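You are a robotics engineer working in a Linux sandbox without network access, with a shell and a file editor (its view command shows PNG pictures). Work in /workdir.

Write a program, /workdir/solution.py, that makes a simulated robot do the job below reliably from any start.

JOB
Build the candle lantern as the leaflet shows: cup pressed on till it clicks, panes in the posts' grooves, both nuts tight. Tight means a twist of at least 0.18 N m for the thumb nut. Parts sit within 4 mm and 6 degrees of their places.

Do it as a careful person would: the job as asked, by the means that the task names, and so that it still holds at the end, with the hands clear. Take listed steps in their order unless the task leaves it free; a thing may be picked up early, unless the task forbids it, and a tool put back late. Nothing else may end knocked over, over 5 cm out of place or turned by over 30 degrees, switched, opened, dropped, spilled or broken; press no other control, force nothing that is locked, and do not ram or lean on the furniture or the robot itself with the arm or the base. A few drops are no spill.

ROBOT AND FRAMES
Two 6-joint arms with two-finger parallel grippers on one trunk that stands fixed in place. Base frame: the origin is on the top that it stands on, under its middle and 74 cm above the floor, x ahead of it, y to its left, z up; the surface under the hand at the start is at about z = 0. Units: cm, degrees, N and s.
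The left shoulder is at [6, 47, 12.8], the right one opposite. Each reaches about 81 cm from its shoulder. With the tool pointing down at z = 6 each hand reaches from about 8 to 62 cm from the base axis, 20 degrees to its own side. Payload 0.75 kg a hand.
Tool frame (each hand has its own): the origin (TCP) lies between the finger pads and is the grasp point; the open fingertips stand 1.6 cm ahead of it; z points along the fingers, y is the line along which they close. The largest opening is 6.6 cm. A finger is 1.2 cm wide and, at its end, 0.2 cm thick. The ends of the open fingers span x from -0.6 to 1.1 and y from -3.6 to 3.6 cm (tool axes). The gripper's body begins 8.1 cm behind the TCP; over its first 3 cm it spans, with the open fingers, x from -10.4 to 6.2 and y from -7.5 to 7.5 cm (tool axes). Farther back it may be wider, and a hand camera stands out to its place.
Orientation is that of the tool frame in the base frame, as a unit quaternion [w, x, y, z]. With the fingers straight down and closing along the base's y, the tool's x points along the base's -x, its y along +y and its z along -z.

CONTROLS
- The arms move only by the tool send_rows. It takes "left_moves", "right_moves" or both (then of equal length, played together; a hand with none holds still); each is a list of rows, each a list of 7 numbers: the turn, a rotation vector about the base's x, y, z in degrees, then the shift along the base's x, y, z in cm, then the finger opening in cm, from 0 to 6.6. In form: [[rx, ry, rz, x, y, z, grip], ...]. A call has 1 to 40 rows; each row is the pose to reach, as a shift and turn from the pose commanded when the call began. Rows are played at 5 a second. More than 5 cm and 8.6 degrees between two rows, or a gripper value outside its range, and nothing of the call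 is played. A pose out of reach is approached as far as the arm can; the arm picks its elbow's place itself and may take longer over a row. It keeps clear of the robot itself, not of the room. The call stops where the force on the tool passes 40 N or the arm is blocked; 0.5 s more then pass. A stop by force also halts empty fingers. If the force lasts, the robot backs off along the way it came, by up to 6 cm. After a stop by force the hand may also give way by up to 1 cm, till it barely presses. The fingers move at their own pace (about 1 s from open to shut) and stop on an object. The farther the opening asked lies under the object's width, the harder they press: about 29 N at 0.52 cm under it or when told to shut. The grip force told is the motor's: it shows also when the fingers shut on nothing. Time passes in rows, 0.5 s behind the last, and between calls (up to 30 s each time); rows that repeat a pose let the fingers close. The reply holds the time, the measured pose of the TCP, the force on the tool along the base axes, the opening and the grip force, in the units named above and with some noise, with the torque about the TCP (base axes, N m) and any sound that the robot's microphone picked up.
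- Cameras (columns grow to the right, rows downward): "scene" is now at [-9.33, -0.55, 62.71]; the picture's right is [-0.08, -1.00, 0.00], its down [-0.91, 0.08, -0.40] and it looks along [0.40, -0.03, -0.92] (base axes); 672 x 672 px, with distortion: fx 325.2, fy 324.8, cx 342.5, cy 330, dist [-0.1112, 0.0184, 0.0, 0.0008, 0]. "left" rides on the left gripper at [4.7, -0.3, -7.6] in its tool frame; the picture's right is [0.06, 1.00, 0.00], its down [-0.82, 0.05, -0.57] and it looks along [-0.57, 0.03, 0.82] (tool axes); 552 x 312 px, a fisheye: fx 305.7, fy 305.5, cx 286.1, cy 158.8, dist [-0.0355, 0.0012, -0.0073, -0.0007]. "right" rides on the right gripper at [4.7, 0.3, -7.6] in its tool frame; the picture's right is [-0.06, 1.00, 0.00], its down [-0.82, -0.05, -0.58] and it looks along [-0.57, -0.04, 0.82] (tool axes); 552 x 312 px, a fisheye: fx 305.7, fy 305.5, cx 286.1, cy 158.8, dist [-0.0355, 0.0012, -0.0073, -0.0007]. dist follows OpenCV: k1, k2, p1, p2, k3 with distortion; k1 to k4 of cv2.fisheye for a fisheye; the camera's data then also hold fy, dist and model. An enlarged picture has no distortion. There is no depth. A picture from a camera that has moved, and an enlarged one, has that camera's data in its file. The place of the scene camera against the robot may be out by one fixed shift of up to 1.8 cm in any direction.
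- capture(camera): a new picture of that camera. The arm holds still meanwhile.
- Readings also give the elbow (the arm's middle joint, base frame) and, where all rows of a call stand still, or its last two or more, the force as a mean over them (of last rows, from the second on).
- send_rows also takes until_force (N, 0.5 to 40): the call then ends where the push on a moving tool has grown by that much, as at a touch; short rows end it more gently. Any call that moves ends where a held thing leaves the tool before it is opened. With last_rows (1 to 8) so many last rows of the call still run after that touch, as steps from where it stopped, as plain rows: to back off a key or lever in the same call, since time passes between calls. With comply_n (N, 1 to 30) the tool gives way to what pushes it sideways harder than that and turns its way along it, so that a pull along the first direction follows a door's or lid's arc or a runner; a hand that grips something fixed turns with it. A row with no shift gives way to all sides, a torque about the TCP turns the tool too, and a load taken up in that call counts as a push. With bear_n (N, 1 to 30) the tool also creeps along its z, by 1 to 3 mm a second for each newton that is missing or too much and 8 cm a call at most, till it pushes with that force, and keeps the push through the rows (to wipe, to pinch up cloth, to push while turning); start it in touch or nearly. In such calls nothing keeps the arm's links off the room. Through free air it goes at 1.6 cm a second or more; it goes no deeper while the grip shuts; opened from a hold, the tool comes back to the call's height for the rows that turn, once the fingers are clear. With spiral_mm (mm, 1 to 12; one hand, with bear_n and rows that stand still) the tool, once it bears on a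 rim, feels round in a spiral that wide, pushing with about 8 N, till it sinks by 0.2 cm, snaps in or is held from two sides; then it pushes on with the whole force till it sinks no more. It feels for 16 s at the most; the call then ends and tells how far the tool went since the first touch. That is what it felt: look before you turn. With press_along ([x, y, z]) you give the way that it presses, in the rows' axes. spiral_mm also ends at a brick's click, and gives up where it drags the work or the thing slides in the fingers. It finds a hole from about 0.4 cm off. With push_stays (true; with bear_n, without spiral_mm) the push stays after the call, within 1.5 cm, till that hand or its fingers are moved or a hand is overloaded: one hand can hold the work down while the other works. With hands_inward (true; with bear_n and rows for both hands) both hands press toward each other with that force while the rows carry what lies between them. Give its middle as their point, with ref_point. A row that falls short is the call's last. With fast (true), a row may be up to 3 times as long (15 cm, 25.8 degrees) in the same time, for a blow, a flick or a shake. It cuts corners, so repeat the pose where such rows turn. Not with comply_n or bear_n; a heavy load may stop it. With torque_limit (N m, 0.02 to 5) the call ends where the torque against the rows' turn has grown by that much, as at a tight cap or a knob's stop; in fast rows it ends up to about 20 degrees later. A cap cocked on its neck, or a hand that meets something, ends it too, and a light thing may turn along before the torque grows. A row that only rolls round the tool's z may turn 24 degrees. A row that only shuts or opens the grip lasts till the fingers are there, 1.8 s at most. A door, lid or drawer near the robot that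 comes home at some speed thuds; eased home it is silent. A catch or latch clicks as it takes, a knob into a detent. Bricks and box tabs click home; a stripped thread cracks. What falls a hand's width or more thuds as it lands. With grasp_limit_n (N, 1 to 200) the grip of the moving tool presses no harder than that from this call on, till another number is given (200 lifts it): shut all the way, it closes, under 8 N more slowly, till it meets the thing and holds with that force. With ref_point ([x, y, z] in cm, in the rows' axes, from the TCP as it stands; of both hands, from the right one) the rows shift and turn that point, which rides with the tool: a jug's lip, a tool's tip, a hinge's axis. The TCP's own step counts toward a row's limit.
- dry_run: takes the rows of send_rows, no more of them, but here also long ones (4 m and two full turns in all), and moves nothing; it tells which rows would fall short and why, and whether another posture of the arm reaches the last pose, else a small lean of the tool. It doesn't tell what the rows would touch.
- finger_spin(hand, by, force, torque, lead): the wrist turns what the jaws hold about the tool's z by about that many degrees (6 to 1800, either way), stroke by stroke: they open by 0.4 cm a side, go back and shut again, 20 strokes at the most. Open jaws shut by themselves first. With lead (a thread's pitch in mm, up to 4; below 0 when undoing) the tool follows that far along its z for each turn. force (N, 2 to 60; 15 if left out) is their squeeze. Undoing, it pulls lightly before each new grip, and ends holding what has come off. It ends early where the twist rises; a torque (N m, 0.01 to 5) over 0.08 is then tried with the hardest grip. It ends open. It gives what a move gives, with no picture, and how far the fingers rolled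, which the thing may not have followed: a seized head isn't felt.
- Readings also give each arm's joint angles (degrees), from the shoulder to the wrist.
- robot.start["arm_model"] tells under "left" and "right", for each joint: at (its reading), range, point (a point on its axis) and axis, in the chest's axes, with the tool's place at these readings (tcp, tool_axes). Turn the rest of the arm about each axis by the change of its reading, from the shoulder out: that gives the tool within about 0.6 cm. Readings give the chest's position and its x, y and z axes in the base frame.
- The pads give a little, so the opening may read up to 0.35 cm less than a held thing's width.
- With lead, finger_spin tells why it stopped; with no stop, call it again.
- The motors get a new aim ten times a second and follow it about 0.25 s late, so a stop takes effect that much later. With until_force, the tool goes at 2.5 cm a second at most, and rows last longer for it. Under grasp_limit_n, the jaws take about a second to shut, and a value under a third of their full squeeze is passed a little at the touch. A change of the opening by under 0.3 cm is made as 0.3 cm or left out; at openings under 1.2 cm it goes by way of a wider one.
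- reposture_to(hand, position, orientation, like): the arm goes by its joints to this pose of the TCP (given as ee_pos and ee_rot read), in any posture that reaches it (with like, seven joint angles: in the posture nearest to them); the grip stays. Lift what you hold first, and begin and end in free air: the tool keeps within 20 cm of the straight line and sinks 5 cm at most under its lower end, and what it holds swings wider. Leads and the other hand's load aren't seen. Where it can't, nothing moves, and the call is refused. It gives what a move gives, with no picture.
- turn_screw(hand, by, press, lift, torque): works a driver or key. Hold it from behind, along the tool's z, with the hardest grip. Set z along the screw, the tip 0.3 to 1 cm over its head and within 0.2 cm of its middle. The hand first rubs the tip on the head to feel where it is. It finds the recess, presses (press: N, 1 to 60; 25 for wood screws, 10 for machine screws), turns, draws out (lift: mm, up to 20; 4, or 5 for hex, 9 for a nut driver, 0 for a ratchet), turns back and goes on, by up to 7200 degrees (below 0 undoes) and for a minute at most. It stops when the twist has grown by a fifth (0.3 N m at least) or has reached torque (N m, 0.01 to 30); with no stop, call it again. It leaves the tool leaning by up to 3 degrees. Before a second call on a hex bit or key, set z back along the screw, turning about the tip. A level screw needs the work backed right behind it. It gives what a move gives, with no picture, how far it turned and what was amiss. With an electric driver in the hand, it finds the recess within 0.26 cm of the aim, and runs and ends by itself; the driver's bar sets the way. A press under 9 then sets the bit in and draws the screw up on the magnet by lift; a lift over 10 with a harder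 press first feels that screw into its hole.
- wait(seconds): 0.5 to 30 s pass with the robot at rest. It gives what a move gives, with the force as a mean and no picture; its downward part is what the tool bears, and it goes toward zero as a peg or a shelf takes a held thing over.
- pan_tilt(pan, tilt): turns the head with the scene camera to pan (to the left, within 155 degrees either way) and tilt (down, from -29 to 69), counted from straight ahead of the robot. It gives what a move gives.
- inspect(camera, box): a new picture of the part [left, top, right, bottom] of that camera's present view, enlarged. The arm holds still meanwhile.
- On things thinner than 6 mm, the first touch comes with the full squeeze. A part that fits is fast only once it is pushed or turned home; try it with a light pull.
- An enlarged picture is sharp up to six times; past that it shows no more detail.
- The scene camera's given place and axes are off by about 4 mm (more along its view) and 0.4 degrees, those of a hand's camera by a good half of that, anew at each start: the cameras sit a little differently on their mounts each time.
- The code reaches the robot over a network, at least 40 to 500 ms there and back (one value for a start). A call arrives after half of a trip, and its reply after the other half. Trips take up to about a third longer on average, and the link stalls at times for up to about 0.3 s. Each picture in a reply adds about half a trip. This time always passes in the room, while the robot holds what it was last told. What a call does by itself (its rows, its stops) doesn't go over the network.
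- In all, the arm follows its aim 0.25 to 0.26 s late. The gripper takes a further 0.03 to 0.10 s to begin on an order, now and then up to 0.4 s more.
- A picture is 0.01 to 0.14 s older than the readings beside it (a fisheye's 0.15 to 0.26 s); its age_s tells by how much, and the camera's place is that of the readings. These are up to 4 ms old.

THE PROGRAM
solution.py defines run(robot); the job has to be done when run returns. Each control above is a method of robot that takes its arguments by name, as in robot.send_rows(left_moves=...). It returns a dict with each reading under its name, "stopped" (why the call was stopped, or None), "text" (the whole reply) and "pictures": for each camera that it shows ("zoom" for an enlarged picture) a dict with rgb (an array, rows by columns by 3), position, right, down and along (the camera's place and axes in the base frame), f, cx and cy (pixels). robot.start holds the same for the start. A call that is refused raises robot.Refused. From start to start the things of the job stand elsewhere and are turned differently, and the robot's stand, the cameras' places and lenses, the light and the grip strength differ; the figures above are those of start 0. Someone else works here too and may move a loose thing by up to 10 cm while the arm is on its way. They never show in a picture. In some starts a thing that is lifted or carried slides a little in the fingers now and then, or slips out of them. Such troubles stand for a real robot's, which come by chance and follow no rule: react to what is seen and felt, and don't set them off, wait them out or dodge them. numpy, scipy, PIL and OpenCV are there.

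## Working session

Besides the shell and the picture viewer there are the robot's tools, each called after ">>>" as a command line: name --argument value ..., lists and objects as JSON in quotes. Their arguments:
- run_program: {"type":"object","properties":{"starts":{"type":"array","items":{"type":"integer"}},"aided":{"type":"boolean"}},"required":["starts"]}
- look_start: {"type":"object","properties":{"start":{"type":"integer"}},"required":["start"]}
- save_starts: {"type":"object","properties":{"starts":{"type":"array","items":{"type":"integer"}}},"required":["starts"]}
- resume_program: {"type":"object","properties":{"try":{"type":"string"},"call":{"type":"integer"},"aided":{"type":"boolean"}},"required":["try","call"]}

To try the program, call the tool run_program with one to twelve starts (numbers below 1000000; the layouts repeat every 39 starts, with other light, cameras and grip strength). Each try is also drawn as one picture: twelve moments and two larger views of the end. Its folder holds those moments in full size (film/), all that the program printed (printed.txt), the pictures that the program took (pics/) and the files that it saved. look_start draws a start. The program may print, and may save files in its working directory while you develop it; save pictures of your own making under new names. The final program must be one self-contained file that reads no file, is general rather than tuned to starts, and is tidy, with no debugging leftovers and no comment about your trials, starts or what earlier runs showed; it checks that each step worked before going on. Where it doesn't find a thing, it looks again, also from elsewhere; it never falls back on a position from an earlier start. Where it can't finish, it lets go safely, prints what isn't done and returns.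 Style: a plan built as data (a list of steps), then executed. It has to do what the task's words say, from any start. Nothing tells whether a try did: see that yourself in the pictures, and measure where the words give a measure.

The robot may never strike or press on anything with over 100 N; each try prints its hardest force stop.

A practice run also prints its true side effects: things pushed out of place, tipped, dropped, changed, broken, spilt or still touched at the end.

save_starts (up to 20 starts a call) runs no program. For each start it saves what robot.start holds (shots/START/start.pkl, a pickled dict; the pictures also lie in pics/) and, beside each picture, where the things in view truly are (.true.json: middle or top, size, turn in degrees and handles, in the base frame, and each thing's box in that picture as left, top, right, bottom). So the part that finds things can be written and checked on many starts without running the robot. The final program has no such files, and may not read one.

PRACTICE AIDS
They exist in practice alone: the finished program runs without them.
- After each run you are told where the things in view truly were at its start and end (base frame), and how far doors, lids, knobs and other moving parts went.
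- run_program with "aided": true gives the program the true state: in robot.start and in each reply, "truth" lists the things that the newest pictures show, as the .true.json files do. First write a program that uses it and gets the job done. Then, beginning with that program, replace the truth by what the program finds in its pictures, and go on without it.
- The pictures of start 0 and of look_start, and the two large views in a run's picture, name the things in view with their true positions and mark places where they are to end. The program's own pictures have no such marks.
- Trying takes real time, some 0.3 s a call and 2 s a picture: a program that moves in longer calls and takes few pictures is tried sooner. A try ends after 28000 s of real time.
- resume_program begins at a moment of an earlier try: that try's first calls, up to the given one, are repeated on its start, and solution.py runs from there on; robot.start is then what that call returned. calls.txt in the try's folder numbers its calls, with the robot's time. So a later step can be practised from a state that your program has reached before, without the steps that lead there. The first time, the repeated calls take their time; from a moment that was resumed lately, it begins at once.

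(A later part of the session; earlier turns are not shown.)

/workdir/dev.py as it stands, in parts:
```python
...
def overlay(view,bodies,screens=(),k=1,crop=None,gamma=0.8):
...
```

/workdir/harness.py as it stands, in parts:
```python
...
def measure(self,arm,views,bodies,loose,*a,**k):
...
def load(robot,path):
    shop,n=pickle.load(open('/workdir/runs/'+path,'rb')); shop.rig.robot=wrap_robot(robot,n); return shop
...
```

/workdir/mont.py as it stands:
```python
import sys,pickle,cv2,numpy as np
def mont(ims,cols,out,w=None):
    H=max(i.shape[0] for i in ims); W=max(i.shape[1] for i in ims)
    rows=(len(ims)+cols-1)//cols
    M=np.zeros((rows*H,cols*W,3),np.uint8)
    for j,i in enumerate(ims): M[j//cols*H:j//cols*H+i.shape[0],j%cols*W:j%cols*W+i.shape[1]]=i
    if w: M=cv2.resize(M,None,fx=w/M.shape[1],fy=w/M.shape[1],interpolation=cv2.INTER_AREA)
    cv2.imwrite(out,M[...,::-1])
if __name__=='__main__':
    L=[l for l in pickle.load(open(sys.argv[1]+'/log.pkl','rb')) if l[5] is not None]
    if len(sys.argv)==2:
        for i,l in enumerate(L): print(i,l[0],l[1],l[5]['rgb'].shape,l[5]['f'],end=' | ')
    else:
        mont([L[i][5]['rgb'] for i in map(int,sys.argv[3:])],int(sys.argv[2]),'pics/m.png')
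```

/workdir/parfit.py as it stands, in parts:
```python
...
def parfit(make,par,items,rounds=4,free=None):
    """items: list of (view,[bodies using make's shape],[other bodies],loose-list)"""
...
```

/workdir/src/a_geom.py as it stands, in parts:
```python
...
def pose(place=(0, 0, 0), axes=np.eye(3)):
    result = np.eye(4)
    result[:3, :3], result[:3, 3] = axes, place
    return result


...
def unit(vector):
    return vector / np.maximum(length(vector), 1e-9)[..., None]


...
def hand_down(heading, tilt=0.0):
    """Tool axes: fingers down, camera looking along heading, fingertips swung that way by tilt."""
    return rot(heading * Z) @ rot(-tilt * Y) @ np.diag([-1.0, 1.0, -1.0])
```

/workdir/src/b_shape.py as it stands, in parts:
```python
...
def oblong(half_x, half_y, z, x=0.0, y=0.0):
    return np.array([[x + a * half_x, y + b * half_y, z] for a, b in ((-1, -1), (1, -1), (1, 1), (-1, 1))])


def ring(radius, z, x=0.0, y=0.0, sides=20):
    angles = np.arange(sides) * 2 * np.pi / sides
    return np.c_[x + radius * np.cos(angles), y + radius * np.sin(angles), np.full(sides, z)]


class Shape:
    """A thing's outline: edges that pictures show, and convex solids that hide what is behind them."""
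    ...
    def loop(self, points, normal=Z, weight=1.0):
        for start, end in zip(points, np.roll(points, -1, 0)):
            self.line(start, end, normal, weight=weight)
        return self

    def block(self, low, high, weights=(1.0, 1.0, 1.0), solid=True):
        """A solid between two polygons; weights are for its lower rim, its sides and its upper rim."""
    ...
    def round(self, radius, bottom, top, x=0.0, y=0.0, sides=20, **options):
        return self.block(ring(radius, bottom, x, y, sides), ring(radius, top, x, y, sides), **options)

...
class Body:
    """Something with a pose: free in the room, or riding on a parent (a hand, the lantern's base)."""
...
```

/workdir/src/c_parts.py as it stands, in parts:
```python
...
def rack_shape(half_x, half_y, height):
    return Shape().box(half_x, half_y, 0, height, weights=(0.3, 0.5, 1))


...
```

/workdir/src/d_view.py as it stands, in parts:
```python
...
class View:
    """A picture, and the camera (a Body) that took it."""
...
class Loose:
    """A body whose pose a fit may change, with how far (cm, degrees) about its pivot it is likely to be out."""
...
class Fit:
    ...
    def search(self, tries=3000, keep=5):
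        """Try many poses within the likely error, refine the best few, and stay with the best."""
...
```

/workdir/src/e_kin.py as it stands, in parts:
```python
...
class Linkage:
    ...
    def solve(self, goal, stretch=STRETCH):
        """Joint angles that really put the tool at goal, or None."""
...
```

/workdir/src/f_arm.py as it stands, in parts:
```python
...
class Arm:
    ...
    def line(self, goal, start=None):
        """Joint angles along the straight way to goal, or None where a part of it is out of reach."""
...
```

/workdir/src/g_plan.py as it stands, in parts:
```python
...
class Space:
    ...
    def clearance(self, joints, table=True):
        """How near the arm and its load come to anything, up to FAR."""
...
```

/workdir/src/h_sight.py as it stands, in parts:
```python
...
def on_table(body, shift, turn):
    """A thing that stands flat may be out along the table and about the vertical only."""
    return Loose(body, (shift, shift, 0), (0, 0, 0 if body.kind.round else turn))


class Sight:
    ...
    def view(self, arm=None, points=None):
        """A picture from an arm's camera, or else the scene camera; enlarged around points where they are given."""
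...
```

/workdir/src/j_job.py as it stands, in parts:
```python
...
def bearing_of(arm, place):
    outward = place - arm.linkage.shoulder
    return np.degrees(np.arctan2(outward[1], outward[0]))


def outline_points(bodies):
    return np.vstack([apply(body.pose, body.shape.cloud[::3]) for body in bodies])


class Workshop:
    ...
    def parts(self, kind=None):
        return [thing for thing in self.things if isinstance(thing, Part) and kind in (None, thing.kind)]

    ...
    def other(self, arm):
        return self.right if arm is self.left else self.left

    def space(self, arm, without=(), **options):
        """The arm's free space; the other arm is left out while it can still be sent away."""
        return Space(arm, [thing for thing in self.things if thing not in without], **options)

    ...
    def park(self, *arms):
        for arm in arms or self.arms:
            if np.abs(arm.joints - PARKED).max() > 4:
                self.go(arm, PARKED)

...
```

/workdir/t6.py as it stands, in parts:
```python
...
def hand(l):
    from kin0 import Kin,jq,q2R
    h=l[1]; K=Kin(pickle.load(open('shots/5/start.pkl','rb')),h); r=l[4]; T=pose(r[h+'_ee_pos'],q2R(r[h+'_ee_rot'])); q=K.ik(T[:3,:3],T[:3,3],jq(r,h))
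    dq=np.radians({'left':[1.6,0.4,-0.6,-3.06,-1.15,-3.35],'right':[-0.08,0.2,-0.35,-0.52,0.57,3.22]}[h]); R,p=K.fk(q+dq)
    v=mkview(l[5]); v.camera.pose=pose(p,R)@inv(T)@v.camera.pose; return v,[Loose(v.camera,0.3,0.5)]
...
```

View /workdir/pics/m.png

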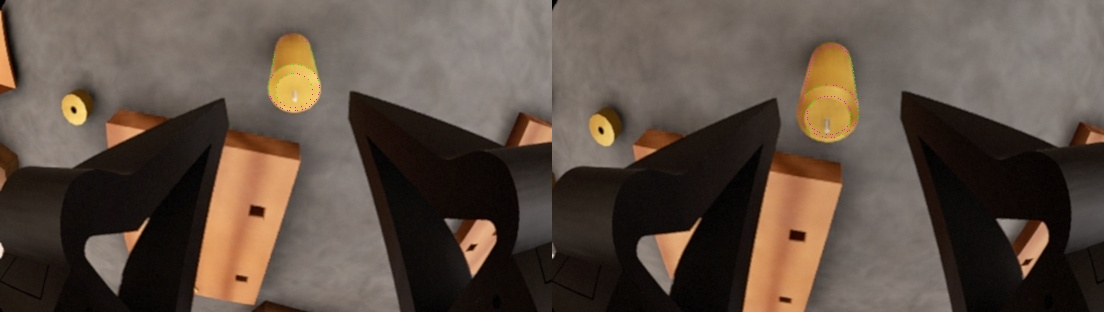

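```bash
cd /workdir; cat parfit.py; cat > solution.py <<'E'
import sys; sys.path.insert(0,'/workdir')
from harness import *
def run(robot):
    shop=load(robot,'011_start5/state_35.pkl'); rig=shop.rig; S=shop.sight; out=[]
    for p in shop.parts(): p.kind=[k for k in globals().values() if isinstance(k,Kind) and k.name==p.name][0]
    for part,arm,dist in((shop.parts(CANDLE)[0],rig.right,17),(shop.parts(CUP)[0],rig.right,16),(shop.parts(NUT)[0],rig.right,14),(shop.parts(HOOD)[0],rig.right,20),(shop.parts(STRAP)[0],rig.right,28),(shop.parts(GLASS)[0],rig.right,28),(shop.parts(CORNER_POST)[1],rig.left,28),(shop.parts(TOP_FRAME)[0],rig.left,26),(shop.base,rig.left,30)):
        shop.park(shop.other(arm)); target=part.place+part.kind.height/2*Z; sp=shop.space(arm)
        for tilt,dh,roll in((0,0,0),(20,25,0),(20,-25,30),(-10,0,90),(35,0,0)):
            for d in(dist,dist+3,dist+6,dist+10):
                axes=hand_down(bearing_of(arm,target)+dh,tilt)@rot(roll*Z)
                q=arm.linkage.solve(pose(target-axes@(d*np.array([-0.42,0,0.907])+arm.mount[:3,3]),axes))
                if sp.clearance(q)>1.5: break
            else: continue
            shop.go(arm,q); v=S.view(arm); S.measure(arm,[v],[shop.base if 0 else part]+([part.parent] if part.parent else []),[on_table(part.parent or part,0.15,0.5)],least=0.6)
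            z=rig.robot.last['pictures'][arm.side]; S.view(arm,outline_points([part]))
            out.append((part.name,part.pose,arm.camera.pose,z,rig.robot.last['pictures']['zoom'],arm.hand.pose))
    pickle.dump(out,open('views.pkl','wb'))
E
```

```text
from dev import *
def parfit(make,par,items,rounds=4,free=None):
    """items: list of (view,[bodies using make's shape],[other bodies],loose-list)"""
    names=free or list(par)
    for rd in range(rounds):
        sh=make(**par); H=np.zeros((len(names),)*2); g=np.zeros(len(names)); Q=[]
        D=[(make(**dict(par,**{n:par[n]+1e-3})).edges[:,:6]-sh.edges[:,:6])/1e-3 for n in names]
        for view,mine,others,loose in items:
            for b in mine: b.shape=sh
            f=Fit([view],mine+others,loose); f.refine((3,2,1.5,1) if rd<2 else (1.5,1)); Q.append(f.quality())
            A=[];B=[];W=[];G=[]
            for t in f.traces(3.0):
                t.locate(); w=(3,2,1.2,1,1,1,1,1)[rd]; gap,clear=t.match(int(2*w+1),w)
                A.append(np.einsum("ni,nij->nj",t.normals,t.flow(loose)))
                b=np.zeros((len(gap),len(names)))
                if t.body in mine:
                    a,d=sh.edges[:,:3],sh.edges[:,3:6]-sh.edges[:,:3]
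                    s=(np.einsum('nej,ej->ne',t.points[:,None]-a,d)/(d*d).sum(1)).clip(0,1)
                    e=length(a+s[...,None]*d-t.points[:,None]).argmin(1); s=s[np.arange(len(e)),e][:,None]
                    for k in range(len(names)):
                        dp=D[k][e,:3]*(1-s)+D[k][e,3:]*s
                        b[:,k]=np.sum((view.project(apply(t.body.pose,t.points+0.01*dp))-t.pixels)*t.normals,1)*100
                B.append(b);G.append(gap);W.append(t.weights*clear/(1+(gap/(0.8*w))**2)**2)
            A,B,W,G=[np.concatenate(x) for x in (A,B,W,G)]
            AA=A.T@(A*W[:,None])+np.eye(A.shape[1]); AB=A.T@(B*W[:,None])
            H+=B.T@(B*W[:,None])-AB.T@np.linalg.solve(AA,AB); g+=B.T@(G*W)-AB.T@np.linalg.solve(AA,A.T@(G*W)-np.concatenate([l.strain() for l in loose]))
        C=np.linalg.inv(H+np.eye(len(names))*4); d=C@g
        for n,x in zip(names,d): par[n]+=x
    print(' '.join('%s=%.3f(%.3f)'%(n,par[n],np.sqrt(C[k,k])) for k,n in enumerate(names)),'Q',np.array(Q))
    return par
def mkview(p):
    return View(p,Body('cam',None,camera_pose(p)))
```

>>> resume_program --try "011_start5" --call 35

```text
start 5: the program ran to its end; ended at 190 s after 121 calls; force stops 0; side effects: none; picture: runs/013_start5/film.png
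truly, at the start (base frame, cm): lantern base middle [31.1, -0.7, 9.5], turned -163.0 degrees; beeswax candle middle [14.0, -1.1, 3.5], turned 154.0 degrees; corner post middle [42.5, 30.4, 8.5], turned -90.0 degrees; glass pane middle [40.5, -24.4, 7.0], turned 0.0 degrees; corner post middle [42.5, 24.8, 8.5], turned 0.0 degrees; glass pane middle [40.5, -29.4, 7.0], turned 0.0 degrees; corner post middle [42.5, 19.2, 8.5], turned -90.0 degrees; glass pane middle [40.5, -34.6, 7.0], turned 0.0 degrees; corner post middle [42.5, 13.6, 8.5], turned 180.0 degrees; glass pane middle [40.5, -39.4, 7.0], turned 0.0 degrees; top frame middle [13.7, 26.9, 0.8], turned -157.0 degrees; copper hood middle [24.9, -26.6, 2.8], turned 123.0 degrees; strap handle middle [29.8, -45.3, 3.8], turned -92.0 degrees; candle cup middle [12.7, -19.2, 1.7], turned 74.0 degrees; thumb nut middle [24.4, -13.4, 0.8], turned 17.0 degrees; thumb nut middle [43.1, -49.9, 0.8], turned 27.0 degrees
truly, at the end (base frame, cm): lantern base middle [31.1, -0.7, 9.5], turned -163.0 degrees; beeswax candle middle [14.0, -1.1, 3.5], turned 154.0 degrees; corner post middle [42.5, 30.4, 8.5], turned -90.0 degrees; glass pane middle [40.5, -24.4, 7.0], turned 0.0 degrees; corner post middle [42.5, 24.8, 8.5], turned 0.0 degrees; glass pane middle [40.5, -29.4, 7.0], turned 0.0 degrees; corner post middle [42.5, 19.2, 8.5], turned -90.0 degrees; glass pane middle [40.5, -34.6, 7.0], turned 0.0 degrees; corner post middle [42.5, 13.6, 8.5], turned 180.0 degrees; glass pane middle [40.5, -39.4, 7.0], turned 0.0 degrees; top frame middle [13.7, 26.9, 0.8], turned -157.0 degrees; copper hood middle [24.9, -26.6, 2.8], turned 123.0 degrees; strap handle middle [29.8, -45.3, 3.8], turned -92.0 degrees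; candle cup middle [12.7, -19.2, 1.7], turned 74.0 degrees; thumb nut middle [24.4, -13.4, 0.8], turned 17.0 degrees; thumb nut middle [43.1, -49.9, 0.8], turned 27.0 degrees
```

```bash
cd /workdir; d=$(ls -d runs/* | tail -1); cut -c1-150 $d/log.txt; cat > t9.py <<'E'
from dev import *
V=pickle.load(open('runs/013_start5/views.pkl','rb'))
mont([v[4]['rgb'] for v in V if v[0] in('candle','cup','nut','hood')],5,'pics/m.png',1600)
E
python t9.py
```

```text
[37 69s] look r OK candle 0.71/50 | hand [-0.04  0.09 -0.02  0.05  0.03  0.01] | candle [ 0.1  -0.13  0.    0.    0.    0.  ] 0.2s
[40 72s] look r FAIL candle 0.47/51 | hand [0. 0. 0. 0. 0. 0.] | candle [0. 0. 0. 0. 0. 0.] 0.2s
[43 75s] look r OK candle 0.63/59 | hand [-0.01  0.04 -0.01  0.02 -0.   -0.01] | candle [ 0.02 -0.06  0.   -0.   -0.   -0.  ] 0.2s
[46 78s] look r FAIL candle 0.46/49 | hand [0. 0. 0. 0. 0. 0.] | candle [0. 0. 0. 0. 0. 0.] 0.2s
[49 82s] look r OK candle 0.73/58 | hand [-0.06 -0.07 -0.01 -0.01  0.07  0.05] | candle [ 0.12  0.06  0.   -0.   -0.    0.  ] 0.2s
[52 84s] look r OK cup 0.82/127 | hand [-0.09  0.21 -0.03  0.18  0.11 -0.02] | cup [ 0.23 -0.37  0.   -0.   -0.    0.  ] 0.2s
[55 86s] look r OK cup 0.76/114 | hand [-0.   -0.12 -0.08 -0.12 -0.01 -0.02] | cup [ 0.01  0.23  0.    0.   -0.    0.  ] 0.2s
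[58 90s] look r OK cup 0.72/116 | hand [-0.   -0.02 -0.05 -0.04  0.06 -0.02] | cup [ 0.02  0.04  0.   -0.   -0.   -0.  ] 0.2s
[61 92s] look r OK cup 0.79/124 | hand [ 0.04  0.03  0.07  0.11 -0.04  0.02] | cup [-0.11 -0.05 -0.   -0.    0.   -0.  ] 0.2s
[64 96s] look r OK cup 0.73/107 | hand [-0.03  0.02 -0.03 -0.04  0.04  0.02] | cup [ 0.11 -0.07  0.    0.   -0.    0.  ] 0.2s
[67 98s] look r OK nut 0.87/68 | hand [-0.11  0.    0.    0.01  0.01  0.03] | nut [ 0.39 -0.07 -0.    0.    0.   -0.  ] 0.1s
[70 101s] look r OK nut 0.73/60 | hand [ 0.05  0.03 -0.01 -0.02  0.    0.  ] | nut [-0.14 -0.08  0.    0.   -0.   -0.  ] 0.2s
[73 105s] look r OK nut 0.73/59 | hand [ 0.11  0.04  0.11  0.01 -0.05 -0.03] | nut [-0.35 -0.08 -0.    0.   -0.   -0.  ] 0.2s
[76 108s] look r OK nut 0.86/32 | hand [-0.06 -0.02 -0.07 -0.13  0.1   0.06] | nut [0.22 0.03 0.   0.   0.   0.  ] 0.2s
[79 110s] look r OK hood 0.78/189 | hand [-0.06  0.06 -0.12  0.19 -0.07  0.03] | hood [ 0.15 -0.3   0.   -0.    0.   -0.02] 0.2s
[82 112s] look r OK hood 0.70/171 | hand [ 0.01 -0.08 -0.03 -0.14  0.12 -0.06] | hood [-0.01  0.28  0.    0.   -0.    0.43] 0.2s
[85 116s] look r OK hood 0.77/174 | hand [-0.    0.02  0.01 -0.05  0.01  0.04] | hood [ 0.01 -0.1  -0.    0.   -0.   -0.19] 0.2s
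[88 118s] look r OK hood 0.85/182 | hand [ 0.   -0.04 -0.04 -0.01 -0.04  0.04] | hood [-0.02  0.13  0.   -0.    0.   -0.26] 0.2s
[91 122s] look r OK hood 0.79/149 | hand [ 0.02  0.06  0.13  0.13  0.01 -0.05] | hood [-0.03 -0.2  -0.    0.   -0.    0.53] 0.2s
[94 125s] look r OK strap 0.61/135 | hand [-0.03  0.03 -0.02  0.01 -0.06  0.07] | strap [ 0.05 -0.07  0.    0.    0.   -0.48] 0.2s
[97 127s] look r FAIL strap 0.54/136 | hand [0. 0. 0. 0. 0. 0.] | strap [0. 0. 0. 0. 0. 0.] 0.2s
[100 132s] look r FAIL strap 0.57/137 | hand [0. 0. 0. 0. 0. 0.] | strap [0. 0. 0. 0. 0. 0.] 0.2s
[103 134s] look r OK strap 0.78/101 | hand [-0.09  0.01  0.04 -0.1  -0.07 -0.01] | strap [ 0.18  0.03 -0.    0.    0.   -0.2 ] 0.2s
[106 138s] look r OK pane 0.74/71 pane rack 0.51/96 | hand [-0.01 -0.09 -0.06  0.04  0.16 -0.08] | pane rack [ 0.11  0.29  0.   -0.   -0.    0.38] 0.2
[109 140s] look r OK pane 0.64/89 pane rack 0.43/74 | hand [ 0.02  0.02 -0.01  0.06  0.06  0.04] | pane rack [-0.04 -0.1   0.    0.   -0.   -0.16] 0.2
[112 144s] look r FAIL pane 0.59/77 pane rack 0.73/98 | hand [0. 0. 0. 0. 0. 0.] | pane rack [0. 0. 0. 0. 0. 0.] 0.2s
[115 147s] look r OK pane 0.78/68 pane rack 0.47/100 | hand [-0.01 -0.    0.04  0.2   0.02  0.01] | pane rack [ 0.03 -0.05 -0.   -0.   -0.   -0.07] 0.
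[118 151s] look r OK pane 0.64/86 pane rack 0.72/87 | hand [0.03 0.01 0.03 0.05 0.   0.01] | pane rack [-0.1  -0.02 -0.   -0.   -0.   -0.04] 0.2s
[122 156s] look l OK post 0.79/102 post rack 0.85/60 | hand [-0.01  0.03 -0.01  0.09 -0.09  0.04] | post rack [-0.02 -0.07  0.    0.    0.   -0.15] 0.
[125 158s] look l OK post 0.74/102 post rack 0.78/80 | hand [ 0.01 -0.08 -0.05  0.04  0.1  -0.09] | post rack [-0.    0.25  0.   -0.   -0.    0.1 ] 0.
[128 161s] look l OK post 0.77/101 post rack 0.72/42 | hand [-0.01  0.07 -0.08  0.09 -0.    0.07] | post rack [-0.01 -0.09  0.    0.    0.   -0.35] 0.
[131 164s] look l OK post 0.81/139 post rack 0.79/63 | hand [ 0.03 -0.03  0.01 -0.12  0.03 -0.05] | post rack [-0.03  0.09 -0.    0.   -0.    0.17] 0.
[134 167s] look l OK frame 0.92/246 | hand [ 0.01  0.   -0.09  0.13  0.04  0.  ] | frame [-0.02  0.01  0.   -0.   -0.    0.03] 0.1s
[137 169s] look l OK frame 0.90/194 | hand [-0.    0.14 -0.04  0.51 -0.29  0.04] | frame [-0.06 -0.17  0.   -0.    0.    0.13] 0.2s
[140 174s] look l OK frame 0.91/230 | hand [ 0.01 -0.03  0.07 -0.14  0.03  0.02] | frame [ 0.    0.07 -0.    0.   -0.   -0.06] 0.2s
[143 177s] look l OK frame 0.91/227 | hand [-0.03  0.02 -0.06 -0.13  0.1   0.02] | frame [ 0.08 -0.03  0.    0.   -0.   -0.26] 0.2s
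[146 181s] look l OK base 0.85/207 | hand [-0.03  0.   -0.02  0.13 -0.   -0.08] | base [ 0.09 -0.02  0.   -0.    0.    0.65] 0.2s
[149 183s] look l OK base 0.85/196 | hand [ 0.03 -0.04  0.05 -0.03 -0.1   0.01] | base [-0.11  0.16 -0.   -0.   -0.   -0.11] 0.2s
[152 187s] look l OK base 0.87/200 | hand [-0.02  0.01 -0.06  0.2   0.   -0.03] | base [ 0.1  -0.07  0.   -0.    0.   -0.1 ] 0.2s
[155 190s] look l OK base 0.83/188 | hand [ 0.02 -0.04  0.03 -0.02  0.01 -0.03] | base [-0.04  0.13 -0.   -0.   -0.    0.16] 0.2s
```

View /workdir/pics/m.png

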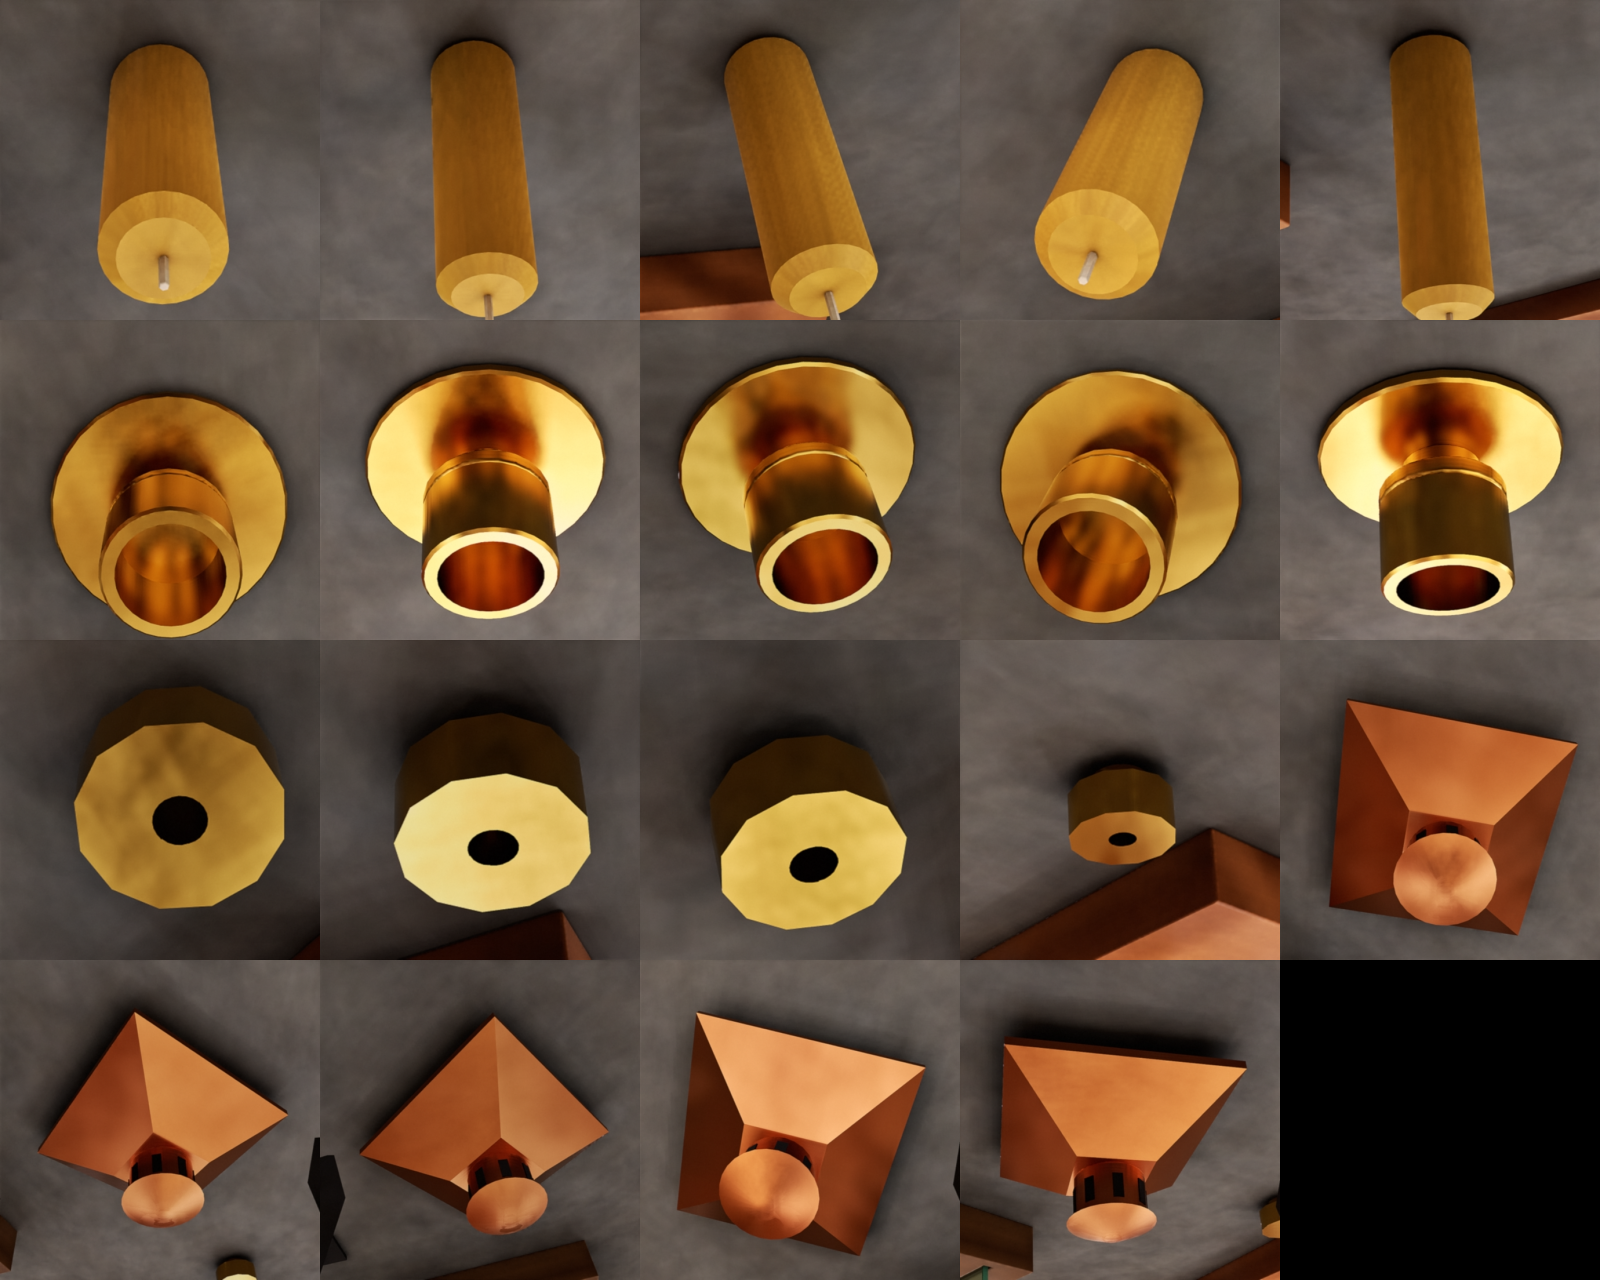

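```bash
cd /workdir; cat > t10.py <<'E'
from parfit import *
import inspect
V=pickle.load(open('runs/013_start5/views.pkl','rb'))
def dflt(f): return {k:v.default for k,v in inspect.signature(f).parameters.items()}
def candle(r=1.06,h=5.95,r2=0.76,h2=6.25,b=0.2):
    return Shape().round(r,b,h,sides=24).block(ring(r,h,sides=24),ring(r2,h2,sides=24),weights=(0,0,0.4))
def cup(R=2.8,t=0.25,r=1.41,z0=1.25,z1=3.35,ri=1.13,zi=3.4,b=0.0):
    return Shape().round(R,b,t,sides=32,weights=(0.4,0,1)).round(r,z0,z1,sides=24,weights=(0.4,1,1)).loop(ring(ri,zi,sides=24))
def nut(r=1.27,z0=0.5,z1=1.6,ri=0.33):
    return Shape().round(r,z0,z1,weights=(0.7,1,1)).loop(ring(ri,z1,sides=12),weight=2)
def hood(h=3.9,z0=0.8,z1=1.1,a=1.4,z2=3.22,r=1.29,z3=5.0,R=1.62):
    s=Shape().box(h,h,z0,z1,weights=(0.5,0,1)); s.block(oblong(h,h,z1),oblong(a,a,z2),weights=(0,1,1)); s.round(r,z2,z3,weights=(0.3,0.7,0))
    return s.block(ring(R,z3),ring(0.1,5.6),weights=(1,0,0))
def strap(e=9.7,w=1.1,t=0.26,rh=0.41,x0=5.39,x1=5.2,z1=4.6,x2=4.1,z2=6.48,x3=1.66,z3=7.58,b=0.9,i=5.22,th=0.125):
    shape=Shape()
    for side in(-1,1):
        shape.box((e-i)/2,w,0,t,side*(e+i)/2,weights=(0.5,0,1)); shape.loop(ring(rh,t,side*ROD,sides=12))
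    half=np.array([(x0,0.26),(x1,z1),(x2,z2),(x3,z3)]); arch=np.r_[half,half[::-1]*[-1,1]]
    for start,end in zip(arch,arch[1:]):
        out=unit(end-start)[::-1]*[th,-th]; side=np.array([start-out,start+out,end+out,end-out])
        shape.block(np.insert(side,1,-b,1),np.insert(side,1,b,1),weights=(0.7,0,0.7))
    return shape
def post(h=1.09,H=13.0,t=0.5,n=14.35,c=0.35,T=14.5,g=0.25,d=0.5):
    shape=Shape().box(h,h,0,H).box(t,t,H,n,weights=(.5,1,1)).block(oblong(t,t,n),oblong(c,c,T),weights=(0,0,.7))
    for out,across in((X,Y),(Y,X)):
        for side in(-g,g):
            lip=h*out+side*across; shape.line(lip,lip+H*Z,out,weight=.7); shape.line(lip+H*Z,d*out+side*across+H*Z,Z)
    return shape
def prack(a=5.2,b=10.0,h=2.73): return rack_shape(a,b,h)
def pane(a=4.15,b=0.15,h=12.9):
    s=Shape().box(a,b,2.3,h,weights=(0,1,1)); s.clear=True; return s
ims=[]
for name,f in(('candle',candle),('cup',cup),('nut',nut),('hood',hood),('strap',strap),('post',post),('pane',pane)):
    items=[]
    for n,T,C,wide,z,H in V:
        if n!=name: continue
        v=View(z,Body('c',None,C)); b=Body(n,f(),T); lo=[Loose(b,(0.3,0.3,0.06),(0.15,0.15,1) if n!='pane' else (1,.2,1))]
        Fit([v],[b],lo).search(); items.append((v,[b],[],lo))
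    print(name,end=' '); parfit(f,dflt(f),items,6)
    ims+=[overlay(v,m) for v,m,_,_ in items[:3] if name in('strap','post','pane')]
mont(ims,3,'pics/m.png',1500)
E
python t10.py
```

```text
candle r=1.100(0.007) h=5.175(0.083) r2=0.793(0.011) h2=5.492(0.084) b=-0.926(0.124) Q [0.28 0.14 0.17 0.32 0.21]
cup R=2.815(0.022) t=0.196(0.108) r=1.409(0.011) z0=1.231(0.100) z1=3.384(0.084) ri=1.133(0.009) zi=3.383(0.084) b=-0.041(0.110) Q [0.73 0.8  0.81 0.79 0.74]
nut r=1.228(0.013) z0=1.001(0.119) z1=2.060(0.108) ri=0.324(0.005) Q [0.07 0.06 0.04 0.12]
hood h=3.872(0.025) z0=0.932(0.112) z1=1.225(0.110) a=1.392(0.009) z2=3.323(0.096) r=1.270(0.009) z3=5.081(0.085) R=1.609(0.011) Q [0.84 0.85 0.85 0.85 0.88]
strap e=9.714(0.009) w=1.109(0.003) t=0.234(0.009) rh=0.408(0.006) x0=5.309(0.013) x1=5.134(0.012) z1=4.492(0.036) x2=3.964(0.024) z2=6.480(0.022) x3=1.806(0.023) z3=7.439(0.016) b=0.906(0.002) i=5.154(0.013) th=0.107(0.003) Q [0.64 0.66 0.63 0.75]
post h=1.087(0.002) H=13.022(0.019) t=0.502(0.001) n=14.409(0.020) c=0.353(0.003) T=14.565(0.020) g=0.239(0.003) d=0.500(0.500) Q [0.77 0.66 0.67 0.83]
pane a=4.156(0.021) b=0.169(0.002) h=12.933(0.079) Q [0.94 0.81 0.79 0.93 0.89]
```

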